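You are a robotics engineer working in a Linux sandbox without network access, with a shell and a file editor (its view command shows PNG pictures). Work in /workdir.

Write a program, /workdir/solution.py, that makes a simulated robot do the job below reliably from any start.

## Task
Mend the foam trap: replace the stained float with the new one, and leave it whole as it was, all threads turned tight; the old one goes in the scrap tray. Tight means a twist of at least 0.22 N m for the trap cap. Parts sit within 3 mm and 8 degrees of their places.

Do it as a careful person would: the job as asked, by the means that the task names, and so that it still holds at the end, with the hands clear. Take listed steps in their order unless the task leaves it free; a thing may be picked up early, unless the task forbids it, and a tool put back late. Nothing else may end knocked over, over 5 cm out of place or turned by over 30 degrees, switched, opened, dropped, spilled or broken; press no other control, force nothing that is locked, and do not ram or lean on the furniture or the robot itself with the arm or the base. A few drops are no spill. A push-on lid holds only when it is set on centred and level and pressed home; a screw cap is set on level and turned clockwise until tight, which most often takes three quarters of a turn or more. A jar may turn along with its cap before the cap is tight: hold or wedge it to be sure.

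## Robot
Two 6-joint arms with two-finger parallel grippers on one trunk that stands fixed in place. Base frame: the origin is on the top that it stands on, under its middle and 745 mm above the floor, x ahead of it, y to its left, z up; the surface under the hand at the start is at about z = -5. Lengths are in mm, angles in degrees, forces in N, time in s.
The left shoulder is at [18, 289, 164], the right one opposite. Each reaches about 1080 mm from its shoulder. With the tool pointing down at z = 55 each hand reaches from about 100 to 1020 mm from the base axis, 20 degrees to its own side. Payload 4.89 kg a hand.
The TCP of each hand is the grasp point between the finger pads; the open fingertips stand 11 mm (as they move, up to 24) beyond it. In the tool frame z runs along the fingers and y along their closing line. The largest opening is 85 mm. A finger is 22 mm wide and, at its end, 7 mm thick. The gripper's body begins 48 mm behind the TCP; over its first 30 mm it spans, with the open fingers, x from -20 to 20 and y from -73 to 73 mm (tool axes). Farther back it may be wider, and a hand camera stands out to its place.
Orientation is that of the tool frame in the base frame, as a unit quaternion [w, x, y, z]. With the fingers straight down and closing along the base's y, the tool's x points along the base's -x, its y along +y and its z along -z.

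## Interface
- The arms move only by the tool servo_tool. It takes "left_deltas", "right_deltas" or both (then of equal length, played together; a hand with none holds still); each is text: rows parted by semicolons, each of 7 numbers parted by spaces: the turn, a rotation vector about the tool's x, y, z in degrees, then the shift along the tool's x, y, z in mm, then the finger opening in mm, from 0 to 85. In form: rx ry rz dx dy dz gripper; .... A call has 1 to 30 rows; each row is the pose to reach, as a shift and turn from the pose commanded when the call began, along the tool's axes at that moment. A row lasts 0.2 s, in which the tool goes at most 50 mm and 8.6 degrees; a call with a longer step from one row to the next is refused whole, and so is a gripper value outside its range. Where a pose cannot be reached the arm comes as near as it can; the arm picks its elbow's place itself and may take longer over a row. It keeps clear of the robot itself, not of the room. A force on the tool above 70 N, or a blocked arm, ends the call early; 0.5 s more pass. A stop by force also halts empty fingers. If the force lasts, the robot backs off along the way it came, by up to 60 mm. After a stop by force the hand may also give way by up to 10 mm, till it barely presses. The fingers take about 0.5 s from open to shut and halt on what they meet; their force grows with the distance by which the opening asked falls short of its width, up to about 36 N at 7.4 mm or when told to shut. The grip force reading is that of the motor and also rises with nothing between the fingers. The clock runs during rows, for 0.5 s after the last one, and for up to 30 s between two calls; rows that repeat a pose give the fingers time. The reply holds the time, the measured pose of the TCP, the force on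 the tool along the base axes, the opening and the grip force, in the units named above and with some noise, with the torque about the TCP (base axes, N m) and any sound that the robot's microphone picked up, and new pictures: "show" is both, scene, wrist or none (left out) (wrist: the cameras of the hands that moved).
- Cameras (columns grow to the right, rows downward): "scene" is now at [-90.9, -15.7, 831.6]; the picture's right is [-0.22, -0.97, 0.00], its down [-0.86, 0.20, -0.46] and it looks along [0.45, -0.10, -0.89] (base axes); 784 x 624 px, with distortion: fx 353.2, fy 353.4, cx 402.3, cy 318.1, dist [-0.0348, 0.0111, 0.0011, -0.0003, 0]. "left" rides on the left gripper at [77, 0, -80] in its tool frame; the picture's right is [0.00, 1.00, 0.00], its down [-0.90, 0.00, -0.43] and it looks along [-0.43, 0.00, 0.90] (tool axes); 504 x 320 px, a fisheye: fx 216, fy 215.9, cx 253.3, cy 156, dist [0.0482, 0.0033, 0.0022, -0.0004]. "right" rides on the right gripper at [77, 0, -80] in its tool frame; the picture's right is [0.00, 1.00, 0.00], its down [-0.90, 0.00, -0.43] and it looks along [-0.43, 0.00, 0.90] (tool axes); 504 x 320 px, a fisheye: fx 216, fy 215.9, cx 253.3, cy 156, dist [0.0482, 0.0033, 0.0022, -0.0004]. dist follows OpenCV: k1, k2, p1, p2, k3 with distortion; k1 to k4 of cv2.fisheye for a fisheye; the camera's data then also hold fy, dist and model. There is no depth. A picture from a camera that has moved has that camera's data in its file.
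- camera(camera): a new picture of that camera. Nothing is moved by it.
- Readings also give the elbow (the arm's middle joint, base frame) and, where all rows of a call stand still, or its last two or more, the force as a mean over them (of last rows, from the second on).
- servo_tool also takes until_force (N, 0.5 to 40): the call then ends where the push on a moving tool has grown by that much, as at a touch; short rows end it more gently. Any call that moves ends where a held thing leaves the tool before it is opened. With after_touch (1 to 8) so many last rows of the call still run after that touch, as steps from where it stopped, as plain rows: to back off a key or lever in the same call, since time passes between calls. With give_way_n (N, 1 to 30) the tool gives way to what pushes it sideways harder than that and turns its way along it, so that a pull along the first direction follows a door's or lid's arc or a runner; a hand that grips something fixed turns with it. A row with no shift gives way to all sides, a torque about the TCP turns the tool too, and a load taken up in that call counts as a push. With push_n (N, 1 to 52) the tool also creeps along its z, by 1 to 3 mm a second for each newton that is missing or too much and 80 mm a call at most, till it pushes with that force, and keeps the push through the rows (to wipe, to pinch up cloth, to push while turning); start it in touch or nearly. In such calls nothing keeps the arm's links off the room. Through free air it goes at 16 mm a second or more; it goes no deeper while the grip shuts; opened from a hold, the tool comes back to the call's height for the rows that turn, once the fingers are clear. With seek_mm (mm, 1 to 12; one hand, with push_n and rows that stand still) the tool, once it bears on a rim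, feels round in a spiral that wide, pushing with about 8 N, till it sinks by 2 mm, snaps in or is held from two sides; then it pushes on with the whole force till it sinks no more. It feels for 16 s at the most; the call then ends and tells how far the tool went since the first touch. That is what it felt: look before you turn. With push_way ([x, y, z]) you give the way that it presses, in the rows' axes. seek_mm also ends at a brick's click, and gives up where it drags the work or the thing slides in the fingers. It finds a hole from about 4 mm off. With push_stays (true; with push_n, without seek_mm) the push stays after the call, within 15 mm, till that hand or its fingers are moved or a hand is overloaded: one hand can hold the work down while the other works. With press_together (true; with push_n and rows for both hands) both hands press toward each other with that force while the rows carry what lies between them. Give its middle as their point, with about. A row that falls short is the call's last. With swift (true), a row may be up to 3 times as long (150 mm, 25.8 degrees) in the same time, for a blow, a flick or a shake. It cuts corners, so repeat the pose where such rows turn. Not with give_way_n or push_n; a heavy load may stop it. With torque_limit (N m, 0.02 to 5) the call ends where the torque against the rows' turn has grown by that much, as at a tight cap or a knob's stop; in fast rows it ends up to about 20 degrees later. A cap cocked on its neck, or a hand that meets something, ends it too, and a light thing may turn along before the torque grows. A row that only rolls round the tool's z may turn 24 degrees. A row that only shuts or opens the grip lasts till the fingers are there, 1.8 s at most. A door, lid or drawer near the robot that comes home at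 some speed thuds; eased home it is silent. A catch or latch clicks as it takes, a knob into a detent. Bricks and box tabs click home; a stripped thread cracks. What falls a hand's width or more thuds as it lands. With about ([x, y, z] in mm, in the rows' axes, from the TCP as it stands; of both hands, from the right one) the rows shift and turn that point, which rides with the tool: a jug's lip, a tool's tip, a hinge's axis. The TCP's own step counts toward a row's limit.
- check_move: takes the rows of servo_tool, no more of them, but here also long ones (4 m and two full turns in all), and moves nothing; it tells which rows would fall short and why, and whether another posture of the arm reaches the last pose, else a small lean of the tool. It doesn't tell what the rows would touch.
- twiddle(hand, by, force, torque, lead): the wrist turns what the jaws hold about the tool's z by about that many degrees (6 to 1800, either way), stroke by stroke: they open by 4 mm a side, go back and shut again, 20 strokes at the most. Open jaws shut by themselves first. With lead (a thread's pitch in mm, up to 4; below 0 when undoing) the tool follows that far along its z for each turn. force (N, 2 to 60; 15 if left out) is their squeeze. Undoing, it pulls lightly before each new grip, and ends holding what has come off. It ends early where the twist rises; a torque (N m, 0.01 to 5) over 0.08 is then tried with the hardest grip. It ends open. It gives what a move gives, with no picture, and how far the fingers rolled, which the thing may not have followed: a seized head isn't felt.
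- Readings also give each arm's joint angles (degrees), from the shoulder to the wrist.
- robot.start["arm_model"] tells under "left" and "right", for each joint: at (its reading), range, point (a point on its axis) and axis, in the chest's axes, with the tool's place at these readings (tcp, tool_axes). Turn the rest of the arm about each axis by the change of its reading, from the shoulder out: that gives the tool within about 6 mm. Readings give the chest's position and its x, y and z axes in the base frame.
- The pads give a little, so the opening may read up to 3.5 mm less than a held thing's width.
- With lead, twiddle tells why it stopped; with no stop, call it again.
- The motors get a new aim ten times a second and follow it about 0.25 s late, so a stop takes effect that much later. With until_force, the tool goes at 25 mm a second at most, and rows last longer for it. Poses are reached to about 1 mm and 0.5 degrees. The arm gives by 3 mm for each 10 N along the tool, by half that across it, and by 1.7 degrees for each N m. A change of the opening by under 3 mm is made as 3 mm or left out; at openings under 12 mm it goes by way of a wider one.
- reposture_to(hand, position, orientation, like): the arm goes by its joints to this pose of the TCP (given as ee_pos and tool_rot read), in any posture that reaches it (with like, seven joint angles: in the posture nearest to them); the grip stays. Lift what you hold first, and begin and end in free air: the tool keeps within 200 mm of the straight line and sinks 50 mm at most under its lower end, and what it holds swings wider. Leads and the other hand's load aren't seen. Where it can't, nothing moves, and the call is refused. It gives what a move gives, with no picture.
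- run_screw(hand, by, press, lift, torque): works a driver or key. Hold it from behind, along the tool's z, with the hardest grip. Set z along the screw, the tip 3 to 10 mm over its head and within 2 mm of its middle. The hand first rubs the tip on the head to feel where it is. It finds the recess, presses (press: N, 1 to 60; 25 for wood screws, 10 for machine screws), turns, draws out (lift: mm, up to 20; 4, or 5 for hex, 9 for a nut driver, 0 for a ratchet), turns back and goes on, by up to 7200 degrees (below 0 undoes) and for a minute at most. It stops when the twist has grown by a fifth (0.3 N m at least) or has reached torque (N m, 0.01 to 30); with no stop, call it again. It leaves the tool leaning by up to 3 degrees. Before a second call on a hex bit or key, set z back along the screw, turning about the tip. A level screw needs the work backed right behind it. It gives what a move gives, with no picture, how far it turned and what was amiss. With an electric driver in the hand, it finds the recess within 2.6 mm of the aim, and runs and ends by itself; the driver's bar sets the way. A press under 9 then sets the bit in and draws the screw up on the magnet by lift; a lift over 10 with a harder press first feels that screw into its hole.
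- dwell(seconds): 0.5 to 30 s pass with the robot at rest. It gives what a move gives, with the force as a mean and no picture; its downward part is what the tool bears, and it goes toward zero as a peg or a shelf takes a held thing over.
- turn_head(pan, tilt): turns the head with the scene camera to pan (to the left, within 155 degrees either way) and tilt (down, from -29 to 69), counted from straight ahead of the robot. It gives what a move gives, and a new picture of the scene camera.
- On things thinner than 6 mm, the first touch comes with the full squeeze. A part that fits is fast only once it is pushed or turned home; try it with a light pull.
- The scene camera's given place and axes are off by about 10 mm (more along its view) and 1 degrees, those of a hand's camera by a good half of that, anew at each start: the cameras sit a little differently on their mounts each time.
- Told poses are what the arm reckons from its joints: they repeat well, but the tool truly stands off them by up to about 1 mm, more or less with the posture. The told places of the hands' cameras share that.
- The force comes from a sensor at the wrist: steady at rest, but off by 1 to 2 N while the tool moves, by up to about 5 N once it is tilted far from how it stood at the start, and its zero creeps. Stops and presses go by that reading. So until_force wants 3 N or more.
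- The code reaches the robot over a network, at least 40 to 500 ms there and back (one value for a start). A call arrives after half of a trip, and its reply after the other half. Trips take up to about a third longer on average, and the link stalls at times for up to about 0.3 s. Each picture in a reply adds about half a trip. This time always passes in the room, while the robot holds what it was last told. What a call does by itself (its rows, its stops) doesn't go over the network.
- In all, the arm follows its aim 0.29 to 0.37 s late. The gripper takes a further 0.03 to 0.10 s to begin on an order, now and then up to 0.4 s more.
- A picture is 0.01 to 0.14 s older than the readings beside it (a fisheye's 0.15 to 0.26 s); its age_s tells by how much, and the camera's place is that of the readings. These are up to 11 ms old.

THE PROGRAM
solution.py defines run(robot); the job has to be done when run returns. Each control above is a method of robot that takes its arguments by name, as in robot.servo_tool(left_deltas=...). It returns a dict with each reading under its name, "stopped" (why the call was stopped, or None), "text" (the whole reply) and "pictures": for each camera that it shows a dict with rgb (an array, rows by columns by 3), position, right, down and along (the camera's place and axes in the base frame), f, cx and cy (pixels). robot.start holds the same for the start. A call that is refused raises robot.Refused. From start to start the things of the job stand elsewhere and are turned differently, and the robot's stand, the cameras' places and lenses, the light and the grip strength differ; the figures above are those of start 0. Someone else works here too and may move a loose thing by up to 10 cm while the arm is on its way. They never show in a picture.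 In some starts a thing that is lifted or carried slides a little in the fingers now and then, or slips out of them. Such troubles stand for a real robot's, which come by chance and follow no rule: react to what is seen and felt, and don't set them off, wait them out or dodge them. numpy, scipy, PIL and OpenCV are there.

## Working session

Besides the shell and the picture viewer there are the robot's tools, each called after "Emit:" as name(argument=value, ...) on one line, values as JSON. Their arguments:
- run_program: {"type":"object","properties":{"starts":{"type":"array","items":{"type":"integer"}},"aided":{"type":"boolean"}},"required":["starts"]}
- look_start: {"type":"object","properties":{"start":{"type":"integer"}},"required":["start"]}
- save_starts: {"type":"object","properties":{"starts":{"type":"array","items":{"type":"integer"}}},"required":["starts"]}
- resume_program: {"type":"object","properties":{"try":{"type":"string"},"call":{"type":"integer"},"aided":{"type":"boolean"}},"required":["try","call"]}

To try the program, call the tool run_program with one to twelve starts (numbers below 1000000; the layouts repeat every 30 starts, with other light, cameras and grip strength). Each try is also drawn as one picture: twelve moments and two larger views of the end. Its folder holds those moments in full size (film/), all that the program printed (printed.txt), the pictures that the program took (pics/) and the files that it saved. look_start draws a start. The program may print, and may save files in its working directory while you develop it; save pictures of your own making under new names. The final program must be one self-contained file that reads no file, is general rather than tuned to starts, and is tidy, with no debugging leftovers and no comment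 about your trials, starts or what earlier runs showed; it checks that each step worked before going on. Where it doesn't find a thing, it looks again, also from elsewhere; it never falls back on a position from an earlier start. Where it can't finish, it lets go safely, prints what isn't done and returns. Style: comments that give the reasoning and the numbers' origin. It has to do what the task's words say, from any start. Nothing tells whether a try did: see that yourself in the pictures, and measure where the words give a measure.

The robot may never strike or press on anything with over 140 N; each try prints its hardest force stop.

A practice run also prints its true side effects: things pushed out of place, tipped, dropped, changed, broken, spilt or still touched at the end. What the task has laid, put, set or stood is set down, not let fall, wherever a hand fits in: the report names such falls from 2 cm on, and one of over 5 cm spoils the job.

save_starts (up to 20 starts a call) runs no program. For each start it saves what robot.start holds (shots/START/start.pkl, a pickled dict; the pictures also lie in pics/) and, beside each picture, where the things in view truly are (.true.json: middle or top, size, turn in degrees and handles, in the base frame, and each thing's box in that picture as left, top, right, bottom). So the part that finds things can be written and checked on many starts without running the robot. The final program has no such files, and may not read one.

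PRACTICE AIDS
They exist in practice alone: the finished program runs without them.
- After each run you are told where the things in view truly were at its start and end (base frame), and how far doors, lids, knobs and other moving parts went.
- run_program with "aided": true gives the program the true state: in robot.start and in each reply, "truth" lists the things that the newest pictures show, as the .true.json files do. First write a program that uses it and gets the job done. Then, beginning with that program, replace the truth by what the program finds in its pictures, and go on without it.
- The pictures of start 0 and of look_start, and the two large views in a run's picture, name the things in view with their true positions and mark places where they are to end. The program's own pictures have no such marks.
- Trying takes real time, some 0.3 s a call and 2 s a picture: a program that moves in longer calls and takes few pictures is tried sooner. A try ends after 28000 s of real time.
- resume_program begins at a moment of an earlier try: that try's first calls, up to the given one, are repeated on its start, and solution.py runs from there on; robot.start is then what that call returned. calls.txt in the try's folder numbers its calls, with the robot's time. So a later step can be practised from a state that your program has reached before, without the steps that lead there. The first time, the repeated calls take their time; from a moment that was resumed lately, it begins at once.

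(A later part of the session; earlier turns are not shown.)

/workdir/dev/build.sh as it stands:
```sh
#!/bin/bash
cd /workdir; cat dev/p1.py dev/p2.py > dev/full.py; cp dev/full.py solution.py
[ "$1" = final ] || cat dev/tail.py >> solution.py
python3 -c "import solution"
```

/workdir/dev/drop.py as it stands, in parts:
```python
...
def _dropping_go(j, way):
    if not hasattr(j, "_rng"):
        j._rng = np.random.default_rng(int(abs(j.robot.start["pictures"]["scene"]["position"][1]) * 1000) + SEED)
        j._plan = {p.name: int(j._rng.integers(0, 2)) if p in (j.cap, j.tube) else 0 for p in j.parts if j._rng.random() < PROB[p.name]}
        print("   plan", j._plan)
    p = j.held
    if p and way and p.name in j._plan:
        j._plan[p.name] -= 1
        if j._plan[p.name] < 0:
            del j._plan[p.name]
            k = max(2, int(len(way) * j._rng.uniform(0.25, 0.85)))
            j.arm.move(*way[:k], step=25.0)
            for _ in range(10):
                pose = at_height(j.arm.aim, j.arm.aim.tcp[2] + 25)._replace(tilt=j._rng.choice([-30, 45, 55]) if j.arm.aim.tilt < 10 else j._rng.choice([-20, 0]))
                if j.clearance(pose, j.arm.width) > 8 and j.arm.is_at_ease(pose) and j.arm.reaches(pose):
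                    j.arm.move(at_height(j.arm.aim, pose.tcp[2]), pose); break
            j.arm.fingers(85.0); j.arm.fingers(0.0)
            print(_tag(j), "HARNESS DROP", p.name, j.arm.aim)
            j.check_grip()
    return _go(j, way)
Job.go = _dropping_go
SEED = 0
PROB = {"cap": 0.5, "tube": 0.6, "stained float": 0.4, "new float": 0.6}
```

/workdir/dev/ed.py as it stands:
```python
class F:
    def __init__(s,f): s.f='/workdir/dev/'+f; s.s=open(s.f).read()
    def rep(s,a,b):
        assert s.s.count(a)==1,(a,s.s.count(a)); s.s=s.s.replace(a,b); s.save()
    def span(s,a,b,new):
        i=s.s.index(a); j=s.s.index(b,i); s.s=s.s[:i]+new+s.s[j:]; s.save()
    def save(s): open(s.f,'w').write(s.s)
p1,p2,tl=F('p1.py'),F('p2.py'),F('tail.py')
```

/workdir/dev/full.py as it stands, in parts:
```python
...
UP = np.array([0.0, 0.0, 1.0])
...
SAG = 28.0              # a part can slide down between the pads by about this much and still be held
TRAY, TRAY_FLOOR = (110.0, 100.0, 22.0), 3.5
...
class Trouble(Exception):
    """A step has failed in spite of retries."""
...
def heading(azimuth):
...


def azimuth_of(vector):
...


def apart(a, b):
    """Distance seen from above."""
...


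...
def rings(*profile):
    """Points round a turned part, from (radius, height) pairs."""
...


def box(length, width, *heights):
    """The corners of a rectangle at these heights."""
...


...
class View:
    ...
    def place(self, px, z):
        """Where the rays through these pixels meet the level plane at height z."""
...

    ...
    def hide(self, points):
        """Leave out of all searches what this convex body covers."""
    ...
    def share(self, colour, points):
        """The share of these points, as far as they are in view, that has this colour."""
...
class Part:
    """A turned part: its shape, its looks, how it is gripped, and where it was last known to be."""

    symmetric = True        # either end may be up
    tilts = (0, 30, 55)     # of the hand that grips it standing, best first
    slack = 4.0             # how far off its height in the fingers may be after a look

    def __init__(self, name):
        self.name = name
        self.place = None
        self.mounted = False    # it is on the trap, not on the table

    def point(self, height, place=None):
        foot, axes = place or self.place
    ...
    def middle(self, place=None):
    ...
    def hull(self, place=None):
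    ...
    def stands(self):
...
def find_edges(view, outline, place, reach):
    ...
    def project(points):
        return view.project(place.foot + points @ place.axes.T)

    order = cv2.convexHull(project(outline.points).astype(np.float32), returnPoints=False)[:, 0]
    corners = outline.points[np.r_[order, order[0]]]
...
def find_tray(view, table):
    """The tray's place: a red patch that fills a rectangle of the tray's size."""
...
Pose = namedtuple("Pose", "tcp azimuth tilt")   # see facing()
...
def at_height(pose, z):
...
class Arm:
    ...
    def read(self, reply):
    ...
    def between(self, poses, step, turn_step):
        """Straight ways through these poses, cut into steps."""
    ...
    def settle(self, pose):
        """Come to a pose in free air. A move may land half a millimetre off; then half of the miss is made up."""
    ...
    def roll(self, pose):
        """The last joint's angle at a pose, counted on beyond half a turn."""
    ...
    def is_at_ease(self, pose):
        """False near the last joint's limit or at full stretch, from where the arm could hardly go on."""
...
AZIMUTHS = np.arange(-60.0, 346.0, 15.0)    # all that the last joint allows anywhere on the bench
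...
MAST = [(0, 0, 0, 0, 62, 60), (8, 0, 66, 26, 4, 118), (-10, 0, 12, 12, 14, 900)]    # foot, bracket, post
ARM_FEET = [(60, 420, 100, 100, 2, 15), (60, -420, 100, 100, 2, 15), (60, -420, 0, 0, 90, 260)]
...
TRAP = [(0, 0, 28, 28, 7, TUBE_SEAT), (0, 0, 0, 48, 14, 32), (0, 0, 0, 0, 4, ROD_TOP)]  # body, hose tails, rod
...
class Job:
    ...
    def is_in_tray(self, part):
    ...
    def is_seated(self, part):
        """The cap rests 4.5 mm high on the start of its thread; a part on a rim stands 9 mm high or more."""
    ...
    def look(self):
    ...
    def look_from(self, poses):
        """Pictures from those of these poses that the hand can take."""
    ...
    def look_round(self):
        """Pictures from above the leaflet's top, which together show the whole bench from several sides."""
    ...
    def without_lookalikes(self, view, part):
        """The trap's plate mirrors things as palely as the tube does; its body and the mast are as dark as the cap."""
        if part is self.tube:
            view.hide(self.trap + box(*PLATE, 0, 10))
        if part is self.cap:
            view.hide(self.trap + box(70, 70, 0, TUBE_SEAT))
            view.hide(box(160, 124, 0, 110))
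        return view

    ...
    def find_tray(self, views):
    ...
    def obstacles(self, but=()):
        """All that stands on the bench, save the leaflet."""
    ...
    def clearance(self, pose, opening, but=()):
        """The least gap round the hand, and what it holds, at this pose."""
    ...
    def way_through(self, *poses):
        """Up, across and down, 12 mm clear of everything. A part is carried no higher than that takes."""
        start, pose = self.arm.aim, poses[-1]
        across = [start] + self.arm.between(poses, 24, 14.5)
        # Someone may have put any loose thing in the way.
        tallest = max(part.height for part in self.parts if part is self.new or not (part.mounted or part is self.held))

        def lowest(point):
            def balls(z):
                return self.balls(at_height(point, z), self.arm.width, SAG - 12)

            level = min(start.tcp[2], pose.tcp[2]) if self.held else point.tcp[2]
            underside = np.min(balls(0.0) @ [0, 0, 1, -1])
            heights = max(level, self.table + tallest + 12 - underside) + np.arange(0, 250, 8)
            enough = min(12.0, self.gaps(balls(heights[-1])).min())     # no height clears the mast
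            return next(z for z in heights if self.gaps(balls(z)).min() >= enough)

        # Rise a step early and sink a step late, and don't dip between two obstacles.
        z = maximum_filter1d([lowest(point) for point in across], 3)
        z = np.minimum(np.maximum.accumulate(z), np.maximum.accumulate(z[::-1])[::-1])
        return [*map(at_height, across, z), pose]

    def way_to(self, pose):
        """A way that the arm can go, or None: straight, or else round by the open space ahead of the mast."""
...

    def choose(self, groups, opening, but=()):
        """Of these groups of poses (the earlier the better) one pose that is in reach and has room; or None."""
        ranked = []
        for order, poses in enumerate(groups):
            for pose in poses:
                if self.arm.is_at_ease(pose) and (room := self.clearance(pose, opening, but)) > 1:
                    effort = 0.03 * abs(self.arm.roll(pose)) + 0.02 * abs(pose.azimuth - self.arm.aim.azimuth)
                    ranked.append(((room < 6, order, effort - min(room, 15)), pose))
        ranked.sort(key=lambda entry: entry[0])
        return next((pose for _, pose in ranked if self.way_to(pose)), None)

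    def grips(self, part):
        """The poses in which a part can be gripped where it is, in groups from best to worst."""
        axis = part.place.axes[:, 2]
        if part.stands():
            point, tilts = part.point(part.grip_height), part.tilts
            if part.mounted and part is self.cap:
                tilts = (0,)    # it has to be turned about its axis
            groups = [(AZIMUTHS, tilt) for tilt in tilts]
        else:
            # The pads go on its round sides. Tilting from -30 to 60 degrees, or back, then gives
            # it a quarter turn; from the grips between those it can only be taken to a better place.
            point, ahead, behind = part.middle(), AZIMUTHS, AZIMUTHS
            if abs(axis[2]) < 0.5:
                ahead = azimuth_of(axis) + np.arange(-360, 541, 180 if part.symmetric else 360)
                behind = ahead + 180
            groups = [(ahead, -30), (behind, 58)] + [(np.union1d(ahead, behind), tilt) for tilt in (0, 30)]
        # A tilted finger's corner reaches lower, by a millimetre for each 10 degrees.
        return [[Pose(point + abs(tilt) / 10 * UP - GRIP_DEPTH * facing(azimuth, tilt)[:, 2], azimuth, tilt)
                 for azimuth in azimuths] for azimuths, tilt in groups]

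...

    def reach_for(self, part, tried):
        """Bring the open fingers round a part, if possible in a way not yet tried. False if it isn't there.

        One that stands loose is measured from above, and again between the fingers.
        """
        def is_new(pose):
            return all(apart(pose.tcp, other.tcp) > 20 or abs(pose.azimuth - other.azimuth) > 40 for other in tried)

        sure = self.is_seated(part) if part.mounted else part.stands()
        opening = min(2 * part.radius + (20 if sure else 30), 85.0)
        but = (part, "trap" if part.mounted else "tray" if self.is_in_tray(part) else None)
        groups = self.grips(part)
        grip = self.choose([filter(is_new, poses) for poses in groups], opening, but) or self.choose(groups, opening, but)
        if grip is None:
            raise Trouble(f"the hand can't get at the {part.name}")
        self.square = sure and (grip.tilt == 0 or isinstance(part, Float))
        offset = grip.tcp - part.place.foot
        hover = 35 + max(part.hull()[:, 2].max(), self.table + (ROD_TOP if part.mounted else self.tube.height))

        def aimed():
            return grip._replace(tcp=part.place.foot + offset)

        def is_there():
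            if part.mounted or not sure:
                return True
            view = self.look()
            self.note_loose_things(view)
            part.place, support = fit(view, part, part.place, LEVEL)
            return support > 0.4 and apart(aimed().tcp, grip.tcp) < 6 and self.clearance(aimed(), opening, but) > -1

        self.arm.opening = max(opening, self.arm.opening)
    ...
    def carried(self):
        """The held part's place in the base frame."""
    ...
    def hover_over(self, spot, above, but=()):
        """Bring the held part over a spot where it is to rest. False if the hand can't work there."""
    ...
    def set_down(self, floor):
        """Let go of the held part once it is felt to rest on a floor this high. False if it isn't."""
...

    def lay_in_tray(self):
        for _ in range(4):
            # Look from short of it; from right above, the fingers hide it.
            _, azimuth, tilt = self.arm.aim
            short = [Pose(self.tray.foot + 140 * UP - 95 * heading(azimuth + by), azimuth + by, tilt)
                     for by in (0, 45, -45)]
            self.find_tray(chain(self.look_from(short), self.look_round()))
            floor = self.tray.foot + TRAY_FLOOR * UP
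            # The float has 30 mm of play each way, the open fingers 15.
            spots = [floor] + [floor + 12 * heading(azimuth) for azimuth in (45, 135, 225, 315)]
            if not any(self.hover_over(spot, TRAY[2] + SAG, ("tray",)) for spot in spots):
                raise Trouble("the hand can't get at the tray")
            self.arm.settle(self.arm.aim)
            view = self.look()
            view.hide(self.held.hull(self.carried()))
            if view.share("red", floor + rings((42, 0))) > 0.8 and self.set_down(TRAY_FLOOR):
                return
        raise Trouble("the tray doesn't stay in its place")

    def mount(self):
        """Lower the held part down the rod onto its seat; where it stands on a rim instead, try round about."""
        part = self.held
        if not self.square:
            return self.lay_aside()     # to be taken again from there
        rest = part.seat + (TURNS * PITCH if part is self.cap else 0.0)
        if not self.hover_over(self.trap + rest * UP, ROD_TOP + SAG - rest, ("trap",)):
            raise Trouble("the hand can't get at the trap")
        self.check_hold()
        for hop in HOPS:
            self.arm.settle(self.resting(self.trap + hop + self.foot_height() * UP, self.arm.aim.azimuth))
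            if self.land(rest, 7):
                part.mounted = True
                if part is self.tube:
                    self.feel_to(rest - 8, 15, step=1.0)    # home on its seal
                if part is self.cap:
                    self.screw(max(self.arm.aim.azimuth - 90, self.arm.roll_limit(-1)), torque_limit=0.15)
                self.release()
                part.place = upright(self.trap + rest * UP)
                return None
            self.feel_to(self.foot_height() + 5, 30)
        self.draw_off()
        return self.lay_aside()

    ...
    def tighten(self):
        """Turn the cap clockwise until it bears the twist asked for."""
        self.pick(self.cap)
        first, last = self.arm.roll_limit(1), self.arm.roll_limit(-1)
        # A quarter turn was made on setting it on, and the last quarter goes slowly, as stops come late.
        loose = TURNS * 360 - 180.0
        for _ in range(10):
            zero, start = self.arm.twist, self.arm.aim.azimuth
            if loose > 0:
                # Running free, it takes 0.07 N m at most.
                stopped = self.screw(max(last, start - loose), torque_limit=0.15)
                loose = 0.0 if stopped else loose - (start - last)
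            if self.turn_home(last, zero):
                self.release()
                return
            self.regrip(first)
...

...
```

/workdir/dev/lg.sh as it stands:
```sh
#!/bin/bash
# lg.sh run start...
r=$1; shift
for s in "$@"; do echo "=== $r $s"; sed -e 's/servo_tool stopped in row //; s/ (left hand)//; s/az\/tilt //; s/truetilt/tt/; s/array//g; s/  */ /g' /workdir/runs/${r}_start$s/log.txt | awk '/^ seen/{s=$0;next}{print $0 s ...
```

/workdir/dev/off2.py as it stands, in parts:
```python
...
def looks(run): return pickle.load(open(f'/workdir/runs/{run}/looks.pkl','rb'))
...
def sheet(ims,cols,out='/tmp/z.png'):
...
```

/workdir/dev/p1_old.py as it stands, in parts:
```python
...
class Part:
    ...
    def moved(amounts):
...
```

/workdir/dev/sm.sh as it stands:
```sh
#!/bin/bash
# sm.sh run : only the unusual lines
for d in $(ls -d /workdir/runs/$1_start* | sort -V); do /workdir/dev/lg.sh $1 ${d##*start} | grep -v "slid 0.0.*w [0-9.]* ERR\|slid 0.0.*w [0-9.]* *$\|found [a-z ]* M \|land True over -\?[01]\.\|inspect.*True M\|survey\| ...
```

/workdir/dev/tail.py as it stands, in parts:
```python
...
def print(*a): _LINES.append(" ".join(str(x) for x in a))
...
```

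```bash
cd /workdir && cat > /tmp/e.py <<'E'
exec(open('/workdir/dev/ed.py').read())
p1.rep('''    tilts = (0, 30, 55)     # of the hand that grips it standing, best first
''','''    tilts = (0,)            # of the hand that takes it off the trap or puts it on, best first
''')
p2.span('''        if part is self.cap:
            view.hide(self.trap + box(70''','''        return view

    def examine''','''        if part is self.cap:
            for x, y, length, width, radius, top in MAST[:2] + ARM_FEET + [(*self.trap[:2], *TRAP[0][2:])]:
                view.hide([x, y, self.table] + box(2 * (length + radius), 2 * (width + radius), 0, top))
''')
p2.rep('''"""The trap's plate mirrors things as palely as the tube does; its body and the mast are as dark as the cap."""''',
'''"""The trap's plate shines as palely as the tube; its body and the robot's feet are as dark as the cap."""''')
p2.span('''        """Up, across and down, 12 mm clear''','''            enough = min(12.0''','''        """Up, across and down, 12 mm clear of everything."""
        start, pose = self.arm.aim, poses[-1]
        across = [start] + self.arm.between(poses, 24, 14.5)

        def lowest(point):
            def balls(z):
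                return self.balls(at_height(point, z), self.arm.width, SAG - 12)

            # A part is carried low, as it would bounce far after a long fall. The empty
            # hand stays above the tallest loose part, wherever someone may have put that.
            above_all = max(point.tcp[2], self.table + self.tube.height + 35)
            heights = (min(start.tcp[2], pose.tcp[2]) if self.held else above_all) + np.arange(0, 300, 8)
''')
p2.span('''    def choose(self, groups, opening, but=()):''','''        # A tilted finger's corner''','''    def choose(self, groups, opening, but=(), least_room=1.0):
        """Of these groups of poses one that is in reach, or None. Room counts first, up to 6 mm; then the order."""
        ranked = []
        for order, poses in enumerate(groups):
            for pose in poses:
                if self.arm.is_at_ease(pose) and (room := self.clearance(pose, opening, but)) > least_room:
                    effort = 0.03 * abs(self.arm.roll(pose)) + 0.02 * abs(pose.azimuth - self.arm.aim.azimuth)
                    ranked.append(((max(0, (11 - room) // 5), order, effort - min(room, 15)), pose))
        ranked.sort(key=lambda entry: entry[0])
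        return next((pose for _, pose in ranked if self.way_to(pose)), None)

    def grips(self, part):
        """The poses in which a part can be gripped where it is, in groups from best to worst."""
        axis, any_tilt = part.place.axes[:, 2], (0, 15, -15, 30, -30, 55)
        if part.stands():
            point = part.point(part.grip_height)
            others = [tilt for tilt in any_tilt if not part.mounted and tilt not in part.tilts]
            groups = [(AZIMUTHS, tilt) for tilt in (*part.tilts, *others)]
        else:
            # The pads go on its round sides. Tilting from -30 to 60 degrees, or back, then gives
            # it a quarter turn; from the other grips it can only be taken to a better place.
            point, ahead, behind, any_way = part.middle(), AZIMUTHS, AZIMUTHS, AZIMUTHS
            if abs(axis[2]) < 0.5:
                ahead = azimuth_of(axis) + np.arange(-360, 541, 180 if part.symmetric else 360)
                behind = ahead + 180
                # A float is as long as it is wide, so its ends will do too.
                any_way = azimuth_of(axis) + np.arange(-360, 541, 90 if isinstance(part, Float) else 180)
            groups = [(ahead, -30), (behind, 58)] + [(any_way, tilt) for tilt in any_tilt]
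''')
p2.span('''        def is_new(pose):''','''        offset = grip.tcp''','''        sure = self.is_seated(part) if part.mounted else part.stands()
        but = (part, "trap" if part.mounted else "tray" if self.is_in_tray(part) else None)
        grip, opening = self.choose_grip(part, 20 if sure else 30, but, tried)
        self.square = sure and grip.tilt in part.tilts
        least_room = min(self.clearance(grip, opening, but), 3) - 4
''')
p2.rep('''            return support > 0.4 and apart(aimed().tcp, grip.tcp) < 6 and self.clearance(aimed(), opening, but) > -1
''','''            return (support > 0.4 and apart(aimed().tcp, grip.tcp) < 6
                    and self.clearance(aimed(), opening, but) > least_room)
''')
p2.rep('''    def reach_for(self, part, tried):
        """Bring the open fingers round a part, if possible in a way not yet tried. False if it isn't there.
''','''    def choose_grip(self, part, play, but, tried):
        """A grip, if possible one not yet tried, and the opening to come with.

        In a tight spot the fingers come barely open, and may use up the margins round the obstacles.
        """
        def is_new(pose):
            return all(apart(pose.tcp, other.tcp) > 20 or abs(pose.azimuth - other.azimuth) > 40 for other in tried)

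        groups = self.grips(part)
        for width, least_room in ((2 * part.radius + play, 1.0), (2 * part.radius + 10, -10.0)):
            for choice in ([filter(is_new, poses) for poses in groups], groups if tried else []):
                if grip := self.choose(choice, width, but, least_room):
                    return grip, width
        raise Trouble(f"the hand can't get at the {part.name}")

    def reach_for(self, part, tried):
        """Bring the open fingers round a part. False if it isn't where it was thought to be.
''')
p2.span('''    def lay_in_tray(self):''','''    def mount(self):''','''    def lay_in_tray(self):
        for _ in range(4):
            floor = self.tray.foot + TRAY_FLOOR * UP
            # The float has 30 mm of play each way, the open fingers 15.
            spots = [floor] + [floor + 12 * heading(azimuth) for azimuth in (45, 135, 225, 315)]
            if not any(self.hover_over(spot, TRAY[2] + SAG, ("tray",)) for spot in spots):
                raise Trouble("the hand can't get at the tray")
            self.arm.settle(self.arm.aim)
            view = self.look()
            view.hide(self.held.hull(self.carried()))
            if view.share("red", floor + rings((42, 0))) > 0.8 and self.set_down(TRAY_FLOOR):
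                return
            # It has been moved. Look from short of it, since from right above the fingers hide too much.
            _, azimuth, tilt = self.arm.aim
            short = [Pose(floor + 140 * UP - 95 * heading(azimuth + by), azimuth + by, tilt) for by in (0, 45, -45)]
            self.find_tray(chain(self.look_from(short), self.look_round()))
        raise Trouble("the tray doesn't stay in its place")

''')
E
python3 /tmp/e.py; dev/build.sh
# harness: drop as the real slips do (no extra height), tilt only for cap and tube
python3 - <<'E'
s=open('/workdir/dev/drop.py').read()
s=s.replace("for _ in range(10):","for _ in range(10 if j.arm.aim.tilt < 10 or j._rng.random() < 0.5 else 0):").replace("j.arm.aim.tcp[2] + 25","j.arm.aim.tcp[2] + 5").replace("SEED = 0","SEED = 1")
open('/workdir/dev/drop.py','w').write(s)
E
cat dev/drop.py >> solution.py; python3 -c "import solution"; python3 -m pyflakes dev/full.py
```

```text
python3.13: No module named pyflakes
```

Emit:
run_program(starts=[36,47], aided=true)

```text
start 36: the program ran to its end; ended at 642 s after 351 calls; force stops 0; side effects: none; picture: runs/028_start36/film.png
truly, at the start (base frame, mm): new float middle [288.0, 117.0, 14.0], turned 90.0 degrees; sight tube middle [198.0, 0.0, 83.0], turned -92.0 degrees; trap cap middle [198.0, 0.0, 137.0], turned -92.0 degrees; stained float middle [198.0, 0.0, 63.0], turned -92.0 degrees; scrap tray top [131.0, -174.0, 2.0], turned -80.0 degrees; leaflet middle [526.0, 9.0, 130.0], turned -106.0 degrees
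truly, at the end (base frame, mm): 
The cap has slipped out of the fingers.
The new float has slipped out of the fingers.
The trap is whole and tight with the new float in it; the stained one is in the tray.

start 47: the program ran to its end; ended at 364 s after 200 calls; force stops 0; side effects: trap float on the floor; trap chamber on the floor; picture: runs/028_start47/film.png
truly, at the start (base frame, mm): new float middle [279.0, 182.0, 14.0], turned -113.0 degrees; sight tube middle [250.0, -56.0, 83.0], turned -96.0 degrees; trap cap middle [250.0, -56.0, 137.0], turned -96.0 degrees; stained float middle [250.0, -56.0, 63.0], turned -96.0 degrees; scrap tray top [117.0, -228.0, 2.0], turned -65.0 degrees; leaflet middle [480.0, -205.0, 130.0], turned -95.0 degrees; beer line spares box middle [606.0, -569.0, 43.0], turned -89.0 degrees
truly, at the end (base frame, mm): trap cap middle [270.0, -216.0, 12.0], turned 144.0 degrees; stained float middle [249.0, -56.0, 63.0], turned -85.0 degrees; scrap tray top [117.0, -228.0, 2.0], turned -65.0 degrees
The tube has slipped out of the fingers.
Stopped: the tube is nowhere in sight. Not done: taking the tube off; scrapping the stained float; putting the new float on the rod; putting the tube back; screwing the cap on tight.
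```

```bash
cd /workdir && dev/sm.sh 028 | grep -v "screw az" | sed 's/Pose(tcp=//; s/np.float64//g; s/np.int64//g' | cut -c1-170; cat > /tmp/a.py <<'E'
exec(open('/workdir/dev/off2.py').read())
ims=[np.array(Image.open(f'/workdir/runs/028_start36/film.png').convert('RGB'))[600:,:640]]
L=looks('028_start47'); k=[i for i,l in enumerate(L) if l['held']=='tube'][-1]
for l in L[k:k+8]: print(l['call'],l['pos'],{n:(t['centre'],t['tilt']) for n,t in l['truth'].items() if n in('sight tube','new float')})
ims+=[np.array(L[i]['pic']['rgb'],np.uint8) for i in (k+1,)]
sheet(ims,2)
E
python3 /tmp/a.py
```

```text
=== 028 36
 plan {'cap': 0, 'new float': 0}
[80 169s pic9] HARNESS DROP cap ([ 248.5, -142.6, 91.6]), azimuth=(189.08333333333331), tilt=(45))
The cap has slipped out of the fingers.
[84 174s pic10] found cap [ 211.3 -152. 14.5] ERR [-1.7 0. 0.8] tt 0
 [150 284s] servo_tool [220.1, 20.2, 199.2] [-0.2, -0.7, -0.3] w 85.1 {'heard': 'thud, thud'}
[151 286s pic19] HARNESS DROP new float ([221. , 20.6, 200.1]), azimuth=(120.0), tilt=(39.904992646644985))
The new float has slipped out of the fingers.
[166 304s pic23] inspect new float False [217.1 25.7 16.5] ERR [-221.9 -292.3 -0.2] tt 90
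[178 321s pic27] examine new float True [438.9 318. 17. ] [-0.1 1. 0. ] ERR [-0.1 0. 0.3] tt 90
[178 321s pic27] found new float [438.9 318. 17. ] [-0.1 1. 0. ] ERR [-0.1 0. 0.3] tt 90
[190 340s pic28] hold new float slid 0.0 az [ 94.2 -30. ] mid_t [ 1.8 -0. 12.4] h 27.8 w 33.7 UNSQUARE ERR [0.4 0.1 0.1] tt 90
[196 349s pic29] hold new float slid 0.0 az [165. 59.7] mid_t [ 1.8 -0. 12.4] h 61.2 w 33.7 UNSQUARE ERR [ 0. -0.2 1. ] tt 180
[202 363s pic30] found new float [494.4 339.8 16.5] 
[343 631s pic48] TIGHT az 101.4 twist 0.45
=== 028 47
 plan {'cap': 1, 'tube': 0, 'new float': 0}
[94 209s pic12] found cap [ 269.2 -215. 14.5] ERR [-0.8 1. 0.2] tt 0
 [111 238s] servo_tool [275.2, -22.3, 252.0] [0.9, -0.8, 0.4] w 85.1 {'heard': 'thud'}
 [112 240s] servo_tool [275.2, -22.3, 251.9] [0.8, -0.7, 0.3] w 0.0 {'heard': 'thud, thud'}
[112 240s pic13] HARNESS DROP tube ([274.9, -22. , 252.1]), azimuth=(126.0), tilt=(55))
The tube has slipped out of the fingers.
[126 265s pic17] inspect tube False [260.2 -1.5 45. ] ERR [ 118.2 -836.5 758.7] tt 90
[148 305s pic24] examine tube False [260.2 -1.5 45. ] ERR [ 118.2 -836.5 758.7] tt 90
[163 328s pic28] examine tube False [260.2 -1.5 45. ] ERR [ 118.2 -836.5 758.7] tt 90
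[163 328s pic28] examine tube False [260.2 -1.5 45. ] ERR [ 118.2 -836.5 758.7] tt 90
[184 350s pic31] examine tube False [260.2 -1.5 45. ] ERR [ 118.2 -836.5 758.7] tt 90
[199 358s pic32] examine tube False [260.2 -1.5 45. ] ERR [ 118.2 -836.5 758.7] tt 90
Stopped: the tube is nowhere in sight. Not done: taking the tube off; scrapping the stained float; putting the new float on the rod; putting the tube back; screwing the c
105 [249.5 -56.2 240.4] {'new float': ([279.0, 182.0, 14.0], 0), 'sight tube': ([250.0, -56.0, 209.0], 0)}
116 [249.8 -56.7 197.6] {'new float': ([155.0, 135.0, -725.0], 90), 'sight tube': ([142.0, 835.0, -716.0], 90)}
119 [249.8 -56.6 197.3] {'new float': ([155.0, 135.0, -725.0], 90), 'sight tube': ([142.0, 835.0, -716.0], 90)}
123 [249.7 -56.7 197.4] {'new float': ([155.0, 135.0, -725.0], 90), 'sight tube': ([142.0, 835.0, -716.0], 90)}
126 [249.9 -56.5 198.2] {'new float': ([155.0, 135.0, -725.0], 90), 'sight tube': ([142.0, 835.0, -716.0], 90)}
129 [259.5  -1.9 167.5] {'new float': ([155.0, 135.0, -725.0], 90), 'sight tube': ([142.0, 835.0, -716.0], 90)}
132 [260.3  -1.7 167.4] {'new float': ([155.0, 135.0, -725.0], 90), 'sight tube': ([142.0, 835.0, -716.0], 90)}
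135 [259.2  60.2 297.5] {'new float': ([155.0, 135.0, -725.0], 90), 'sight tube': ([142.0, 835.0, -716.0], 90)}
```

View /tmp/z.png

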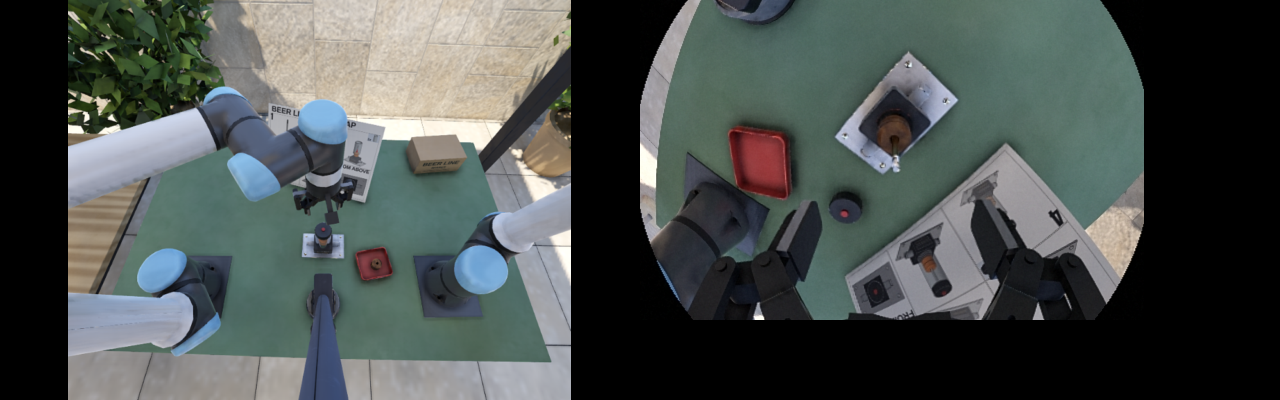

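```bash
cd /workdir && dev/build.sh
```

```text
(no output)
```

Emit:
run_program(starts=[31,44,47,48,49,50,51,52,53,54,55,74], aided=true)

```text
start 31: the program ran to its end; ended at 524 s after 281 calls; force stops 0; side effects: none; picture: runs/029_start31/film.png
truly, at the start (base frame, mm): new float middle [104.0, 90.0, 8.0], turned 140.0 degrees; sight tube middle [234.0, 43.0, 76.0], turned -96.0 degrees; trap cap middle [234.0, 43.0, 131.0], turned -96.0 degrees; stained float middle [234.0, 43.0, 57.0], turned -96.0 degrees; scrap tray top [228.0, -123.0, -5.0], turned -97.0 degrees; leaflet middle [480.0, 101.0, 124.0], turned -103.0 degrees
truly, at the end (base frame, mm): new float middle [234.0, 43.0, 57.0], turned 126.0 degrees; sight tube middle [233.0, 43.0, 76.0], turned -79.0 degrees; trap cap middle [234.0, 43.0, 131.0], turned 154.0 degrees; stained float middle [225.0, -128.0, 12.0], turned -110.0 degrees; scrap tray top [228.0, -123.0, -5.0], turned -97.0 degrees; leaflet middle [480.0, 101.0, 124.0], turned -103.0 degrees; scrap tray middle [228.0, -123.0, 2.0], turned -97.0 degrees
The trap is whole and tight with the new float in it; the stained one is in the tray.

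start 44: the program ran to its end; ended at 543 s after 286 calls; force stops 0; side effects: none; picture: runs/029_start44/film.png
truly, at the start (base frame, mm): new float middle [130.0, 158.0, 16.0], turned -111.0 degrees; sight tube middle [150.0, 17.0, 84.0], turned -84.0 degrees; trap cap middle [150.0, 17.0, 139.0], turned -84.0 degrees; stained float middle [150.0, 17.0, 65.0], turned -84.0 degrees; scrap tray top [165.0, -133.0, 3.0], turned -83.0 degrees; scrap tray middle [165.0, -133.0, 10.0], turned -83.0 degrees; leaflet middle [594.0, 295.0, 150.0], turned 44.0 degrees; beer line spares box middle [604.0, -411.0, 44.0], turned -77.0 degrees
truly, at the end (base frame, mm): new float middle [150.0, 17.0, 65.0], turned -112.0 degrees; sight tube middle [150.0, 16.0, 84.0], turned -85.0 degrees; trap cap middle [150.0, 17.0, 139.0], turned 152.0 degrees; stained float middle [163.0, -133.0, 20.0], turned -84.0 degrees; scrap tray top [165.0, -133.0, 3.0], turned -83.0 degrees; scrap tray middle [165.0, -133.0, 10.0], turned -83.0 degrees
The trap is whole and tight with the new float in it; the stained one is in the tray.

start 47: the program ran to its end; ended at 582 s after 275 calls; force stops 0; side effects: none; picture: runs/029_start47/film.png
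truly, at the start (base frame, mm): new float middle [279.0, 182.0, 14.0], turned -113.0 degrees; sight tube middle [250.0, -56.0, 83.0], turned -96.0 degrees; trap cap middle [250.0, -56.0, 137.0], turned -96.0 degrees; stained float middle [250.0, -56.0, 63.0], turned -96.0 degrees; scrap tray top [117.0, -228.0, 2.0], turned -65.0 degrees; leaflet middle [480.0, -205.0, 130.0], turned -95.0 degrees; beer line spares box middle [606.0, -569.0, 43.0], turned -89.0 degrees
truly, at the end (base frame, mm): new float middle [250.0, -56.0, 63.0], turned -99.0 degrees; sight tube middle [249.0, -57.0, 83.0], turned -96.0 degrees; trap cap middle [250.0, -56.0, 137.0], turned 139.0 degrees; stained float middle [113.0, -230.0, 18.0], turned -111.0 degrees; scrap tray top [117.0, -228.0, 2.0], turned -65.0 degrees; leaflet middle [480.0, -205.0, 130.0], turned -95.0 degrees; scrap tray middle [117.0, -228.0, 9.0], turned -65.0 degrees
The trap is whole and tight with the new float in it; the stained one is in the tray.

start 48: the program ran to its end; ended at 691 s after 314 calls; force stops 0; side effects: none; picture: runs/029_start48/film.png
truly, at the start (base frame, mm): new float middle [302.0, 88.0, 15.0], turned 147.0 degrees; sight tube middle [186.0, 127.0, 83.0], turned -86.0 degrees; trap cap middle [186.0, 127.0, 138.0], turned -86.0 degrees; stained float middle [186.0, 127.0, 64.0], turned -86.0 degrees; scrap tray top [238.0, -112.0, 2.0], turned -101.0 degrees; leaflet middle [457.0, 124.0, 131.0], turned -88.0 degrees
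truly, at the end (base frame, mm): new float middle [185.0, 126.0, 64.0], turned 102.0 degrees; sight tube middle [186.0, 126.0, 83.0], turned -87.0 degrees; trap cap middle [186.0, 127.0, 138.0], turned -138.0 degrees; stained float middle [237.0, -115.0, 19.0], turned -88.0 degrees; scrap tray top [238.0, -112.0, 2.0], turned -101.0 degrees; leaflet middle [457.0, 124.0, 131.0], turned -88.0 degrees; scrap tray middle [238.0, -112.0, 9.0], turned -101.0 degrees
The cap has slipped out of the fingers.
The cap has slipped out of the fingers.
The trap is whole and tight with the new float in it; the stained one is in the tray.

start 49: the program ran to its end; ended at 605 s after 288 calls; force stops 0; side effects: none; picture: runs/029_start49/film.png
truly, at the start (base frame, mm): new float middle [332.0, 256.0, 10.0], turned -39.0 degrees; sight tube middle [262.0, 150.0, 79.0], turned -85.0 degrees; trap cap middle [262.0, 150.0, 133.0], turned -85.0 degrees; stained float middle [262.0, 150.0, 59.0], turned -85.0 degrees; scrap tray top [191.0, -47.0, -2.0], turned -111.0 degrees; leaflet middle [504.0, 271.0, 126.0], turned -88.0 degrees
truly, at the end (base frame, mm): new float middle [262.0, 149.0, 59.0], turned -43.0 degrees; sight tube middle [262.0, 149.0, 79.0], turned -86.0 degrees; trap cap middle [262.0, 150.0, 133.0], turned 151.0 degrees; stained float middle [186.0, -54.0, 14.0], turned -85.0 degrees; scrap tray top [191.0, -47.0, -2.0], turned -111.0 degrees; leaflet middle [504.0, 271.0, 126.0], turned -88.0 degrees; scrap tray middle [191.0, -47.0, 5.0], turned -111.0 degrees
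The trap is whole and tight with the new float in it; the stained one is in the tray.

start 50: the program ran to its end; ended at 546 s after 282 calls; force stops 0; side effects: none; picture: runs/029_start50/film.png
truly, at the start (base frame, mm): new float middle [250.0, 74.0, 16.0], turned -132.0 degrees; sight tube middle [179.0, 29.0, 84.0], turned -88.0 degrees; trap cap middle [179.0, 29.0, 139.0], turned -88.0 degrees; stained float middle [179.0, 29.0, 65.0], turned -88.0 degrees; scrap tray top [140.0, -165.0, 3.0], turned -108.0 degrees; beer line spares box middle [606.0, -425.0, 44.0], turned -81.0 degrees; leaflet middle [453.0, -41.0, 132.0], turned -83.0 degrees
truly, at the end (base frame, mm): new float middle [179.0, 29.0, 65.0], turned 167.0 degrees; sight tube middle [179.0, 28.0, 84.0], turned -103.0 degrees; trap cap middle [179.0, 29.0, 139.0], turned 174.0 degrees; stained float middle [137.0, -167.0, 20.0], turned -88.0 degrees; scrap tray top [140.0, -165.0, 3.0], turned -108.0 degrees; leaflet middle [453.0, -41.0, 132.0], turned -83.0 degrees; scrap tray middle [140.0, -165.0, 10.0], turned -108.0 degrees
The trap is whole and tight with the new float in it; the stained one is in the tray.

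start 51: the program ran to its end; ended at 602 s after 287 calls; force stops 0; side effects: none; picture: runs/029_start51/film.png
truly, at the start (base frame, mm): new float middle [251.0, 166.0, 12.0], turned 20.0 degrees; sight tube middle [232.0, 32.0, 81.0], turned -92.0 degrees; trap cap middle [232.0, 32.0, 135.0], turned -92.0 degrees; stained float middle [232.0, 32.0, 61.0], turned -92.0 degrees; scrap tray top [243.0, -227.0, 0.0], turned -71.0 degrees; leaflet middle [481.0, -35.0, 128.0], turned -84.0 degrees; beer line spares box middle [622.0, -455.0, 41.0], turned -85.0 degrees
truly, at the end (base frame, mm): new float middle [231.0, 32.0, 61.0], turned 19.0 degrees; sight tube middle [232.0, 31.0, 81.0], turned -108.0 degrees; trap cap middle [232.0, 32.0, 135.0], turned 156.0 degrees; stained float middle [244.0, -228.0, 16.0], turned -93.0 degrees; scrap tray top [243.0, -227.0, 0.0], turned -71.0 degrees; leaflet middle [481.0, -35.0, 128.0], turned -84.0 degrees; scrap tray middle [243.0, -227.0, 7.0], turned -71.0 degrees
The trap is whole and tight with the new float in it; the stained one is in the tray.

start 52: the program ran to its end; ended at 673 s after 366 calls; force stops 0; side effects: none; picture: runs/029_start52/film.png
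truly, at the start (base frame, mm): new float middle [204.0, 224.0, 10.0], turned -103.0 degrees; sight tube middle [254.0, 50.0, 79.0], turned -84.0 degrees; trap cap middle [254.0, 50.0, 133.0], turned -84.0 degrees; stained float middle [254.0, 50.0, 59.0], turned -84.0 degrees; scrap tray top [280.0, -178.0, -2.0], turned -75.0 degrees; leaflet middle [507.0, 82.0, 126.0], turned -98.0 degrees; beer line spares box middle [714.0, -371.0, 39.0], turned -77.0 degrees; scrap tray middle [280.0, -178.0, 5.0], turned -75.0 degrees
truly, at the end (base frame, mm): new float middle [254.0, 50.0, 59.0], turned -104.0 degrees; sight tube middle [254.0, 50.0, 79.0], turned -94.0 degrees; trap cap middle [254.0, 50.0, 133.0], turned 147.0 degrees; stained float middle [280.0, -183.0, 14.0], turned -178.0 degrees; scrap tray top [280.0, -178.0, -2.0], turned -75.0 degrees; leaflet middle [507.0, 82.0, 126.0], turned -98.0 degrees; scrap tray middle [280.0, -178.0, 5.0], turned -75.0 degrees
The tube has slipped out of the fingers.
The tube has slipped out of the fingers.
The trap is whole and tight with the new float in it; the stained one is in the tray.

start 53: the program ran to its end; ended at 570 s after 283 calls; force stops 0; side effects: none; picture: runs/029_start53/film.png
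truly, at the start (base frame, mm): new float middle [156.0, 93.0, 12.0], turned 128.0 degrees; sight tube middle [240.0, 66.0, 80.0], turned -88.0 degrees; trap cap middle [240.0, 66.0, 135.0], turned -88.0 degrees; stained float middle [240.0, 66.0, 61.0], turned -88.0 degrees; scrap tray top [209.0, -175.0, -1.0], turned -77.0 degrees; beer line spares box middle [662.0, -393.0, 40.0], turned -81.0 degrees; leaflet middle [545.0, 138.0, 128.0], turned -71.0 degrees
truly, at the end (base frame, mm): new float middle [240.0, 66.0, 61.0], turned -127.0 degrees; sight tube middle [240.0, 67.0, 80.0], turned -90.0 degrees; trap cap middle [240.0, 66.0, 135.0], turned 145.0 degrees; stained float middle [208.0, -180.0, 16.0], turned -89.0 degrees; scrap tray top [209.0, -175.0, -1.0], turned -77.0 degrees; leaflet middle [545.0, 138.0, 128.0], turned -71.0 degrees; scrap tray middle [209.0, -175.0, 6.0], turned -77.0 degrees
The trap is whole and tight with the new float in it; the stained one is in the tray.

start 54: the program ran to its end; ended at 537 s after 291 calls; force stops 0; side effects: none; picture: runs/029_start54/film.png
truly, at the start (base frame, mm): new float middle [263.0, 234.0, 7.0], turned 103.0 degrees; sight tube middle [232.0, 57.0, 76.0], turned -86.0 degrees; trap cap middle [232.0, 57.0, 130.0], turned -86.0 degrees; stained float middle [232.0, 57.0, 56.0], turned -86.0 degrees; scrap tray top [178.0, -158.0, -5.0], turned -107.0 degrees; leaflet middle [489.0, 11.0, 124.0], turned -107.0 degrees; beer line spares box middle [671.0, -386.0, 36.0], turned -79.0 degrees
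truly, at the end (base frame, mm): new float middle [233.0, 57.0, 56.0], turned 104.0 degrees; sight tube middle [233.0, 57.0, 76.0], turned -87.0 degrees; trap cap middle [232.0, 57.0, 130.0], turned 165.0 degrees; stained float middle [178.0, -162.0, 11.0], turned -79.0 degrees; scrap tray top [178.0, -158.0, -5.0], turned -107.0 degrees; leaflet middle [489.0, 11.0, 124.0], turned -107.0 degrees; scrap tray middle [178.0, -158.0, 2.0], turned -107.0 degrees
The trap is whole and tight with the new float in it; the stained one is in the tray.

start 55: the program ran to its end; ended at 544 s after 318 calls; force stops 0; side effects: none; picture: runs/029_start55/film.png
truly, at the start (base frame, mm): new float middle [208.0, 215.0, 11.0], turned -85.0 degrees; sight tube middle [276.0, 7.0, 80.0], turned -92.0 degrees; trap cap middle [276.0, 7.0, 134.0], turned -92.0 degrees; stained float middle [276.0, 7.0, 60.0], turned -92.0 degrees; scrap tray top [213.0, -162.0, -1.0], turned -120.0 degrees; leaflet middle [473.0, 96.0, 128.0], turned -98.0 degrees
truly, at the end (base frame, mm): new float middle [275.0, 6.0, 60.0], turned -99.0 degrees; sight tube middle [277.0, 7.0, 80.0], turned -93.0 degrees; trap cap middle [276.0, 7.0, 134.0], turned 159.0 degrees; stained float middle [212.0, -165.0, 15.0], turned -92.0 degrees; scrap tray top [213.0, -162.0, -1.0], turned -120.0 degrees; leaflet middle [473.0, 96.0, 128.0], turned -98.0 degrees; scrap tray middle [213.0, -162.0, 6.0], turned -120.0 degrees
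The trap is whole and tight with the new float in it; the stained one is in the tray.

start 74: the program ran to its end; ended at 511 s after 278 calls; force stops 0; side effects: none; picture: runs/029_start74/film.png
truly, at the start (base frame, mm): new float middle [130.0, 158.0, 8.0], turned -111.0 degrees; sight tube middle [150.0, 17.0, 76.0], turned -84.0 degrees; trap cap middle [150.0, 17.0, 131.0], turned -84.0 degrees; stained float middle [150.0, 17.0, 57.0], turned -84.0 degrees; scrap tray top [165.0, -133.0, -5.0], turned -83.0 degrees; beer line spares box middle [604.0, -411.0, 36.0], turned -77.0 degrees; leaflet middle [469.0, 196.0, 124.0], turned -49.0 degrees
truly, at the end (base frame, mm): new float middle [150.0, 17.0, 57.0], turned -112.0 degrees; sight tube middle [151.0, 17.0, 76.0], turned -84.0 degrees; trap cap middle [150.0, 17.0, 131.0], turned 152.0 degrees; stained float middle [164.0, -133.0, 12.0], turned -83.0 degrees; scrap tray top [165.0, -133.0, -5.0], turned -83.0 degrees; scrap tray middle [165.0, -133.0, 2.0], turned -83.0 degrees; leaflet middle [469.0, 196.0, 124.0], turned -49.0 degrees
The trap is whole and tight with the new float in it; the stained one is in the tray.
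```

```bash
cd /workdir && dev/sm.sh 029 | grep -v "screw az" | cut -c1-150
```

```text
=== 029 31
[190 338s pic28] hold tube slid 2.7 az [135. -0.1] mid_t [-0.5 -0.2 33.4] h 164.1 w 51.5 ERR [ 0.1 -1.8 0. ] tt 0
[273 515s pic36] TIGHT az 98.9 twist 0.42
=== 029 44
 [1 4s] servo_tool [390.9, 589.5, 431.0] [-0.4, -0.4, 0.1] w 84.0 {'heard': 'thud, thud, thud, thud'}
[86 184s pic10] found cap [285.1 99.6 14.5] ERR [ 0.1 0.6 -0.5] tt 0
[278 534s pic34] TIGHT az 81.9 twist 0.37
=== 029 47
[267 571s pic36] TIGHT az 85.9 twist 0.46
=== 029 48
 [220 476s] 8: the held thing left the tool [343.2, -113.3, 109.3] [0.7, -0.4, 1.1] w 0.0 {'heard': 'thud'}
The cap has slipped out of the fingers.
[224 481s pic34] found cap [ 370.7 -144.3 14.5] ERR [-1.3 0.7 -0.2] tt 0
 [238 505s] 15: the held thing left the tool [235.6, 53.1, 110.1] [0.2, 0.2, 0.2] w 0.0 
The cap has slipped out of the fingers.
[242 510s pic38] found cap [235. -4.8 14.5] ERR [-1. 0.2 -0.2] tt 0
[306 678s pic44] TIGHT az 99.0 twist 0.32
=== 029 49
[280 593s pic36] TIGHT az 105.7 twist 0.37
=== 029 50
[274 536s pic36] TIGHT az 96.9 twist 0.51
=== 029 51
[149 308s pic20] examine stained float True [ 242.8 -229.2 20. ] ERR [-1.2 -1.2 0.1] tt 0
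[149 308s pic20] found stained float [ 242.8 -229.2 20. ] ERR [-1.2 -1.2 0.1] tt 0
[279 590s pic38] TIGHT az 99.9 twist 0.45
=== 029 52
[89 183s pic11] hold cap slid 4.4 az [120. 0.2] mid_t [-0.3 -0. 17.8] h 57.1 w 52.1 ERR [-0.5 0.1 -0.7] tt 0
[95 196s pic12] found cap [164.3 -64.7 14.5] ERR [-0.7 0.3 0.2] tt 0
 [108 218s] 13: the held thing left the tool [311.6, 195.0, 131.3] [-0.1, -0.4, -0.4] w 0.0 
The tube has slipped out of the fingers.
[122 237s pic17] examine tube True [305.3 210.7 26. ] [0.1 1. 0. ] ERR [ 2.3 -0.3 -0.3] tt 90
[122 237s pic17] found tube [305.3 210.7 26. ] [0.1 1. 0. ] ERR [ 2.3 -0.3 -0.3] tt 90
[135 256s pic18] hold tube slid 0.0 az [262. -30.] mid_t [ 1.7 -0.2 12.6] h 27.7 w 52.5 UNSQUARE ERR [ 0.5 -0.3 -0.6] tt 90
[140 263s pic19] hold tube slid 0.0 az [255. 60.] mid_t [ 1.7 -0.2 12.6] h 61.0 w 52.5 UNSQUARE ERR [-0. -0.7 -0.1] tt 179
[146 277s pic20] found tube [315.3 204.7 45. ] ERR [-0.7 -0.3 -0.3] tt 180
 [219 399s] 9: the held thing left the tool [280.6, 117.7, 161.3] [0.3, 0.2, -1.3] w 0.0 
The tube has slipped out of the fingers.
[234 416s pic36] examine tube True [319.1 215.6 26. ] [0.4 0.9 0. ] ERR [ 2.1 -0.4 -0.3] tt 90
[234 416s pic36] found tube [319.1 215.6 26. ] [0.4 0.9 0. ] ERR [ 2.1 -0.4 -0.3] tt 90
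[243 432s pic37] hold tube slid 0.0 az [248.5 -30. ] mid_t [ 1.6 0.1 13. ] h 28.0 w 51.4 UNSQUARE ERR [-0.1 0. -0.3] tt 90
[251 442s pic38] hold tube slid 0.0 az [240. 60.2] mid_t [ 1.6 0.1 13. ] h 60.8 w 51.4 UNSQUARE ERR [-1.4 -1.5 4.5] tt 2
[253 450s pic38] land True over 5.6
[257 455s pic39] found tube [314.7 220.3 45. ] ERR [-0.3 0.3 -0.3] tt 0
[358 663s pic51] TIGHT az 100.9 twist 0.46
=== 029 53
[175 347s pic25] reach failed tube
[178 350s pic26] found tube [ 325.5 -109. 45. ] ERR [ 0.5 0. -0.2] tt 0
[275 558s pic38] TIGHT az 97.9 twist 0.56
=== 029 54
[88 174s pic11] hold cap slid 1.7 az [165. 0.1] mid_t [ 0. -0. 14.4] h 59.8 w 52.4 ERR [ 0.2 -0.1 0. ] tt 0
[94 187s pic12] found cap [330. 159.1 14.5] ERR [-0. -0.9 0.1] tt 0
[283 528s pic36] TIGHT az 95.0 twist 0.47
=== 029 55
[154 273s pic20] reach failed new float
[159 277s pic21] found new float [166.9 272.8 16.5] ERR [-0.1 -0.2 0.4] tt 0
[310 534s pic39] TIGHT az 99.4 twist 0.50
=== 029 74
[270 502s pic34] TIGHT az 82.9 twist 0.37
```

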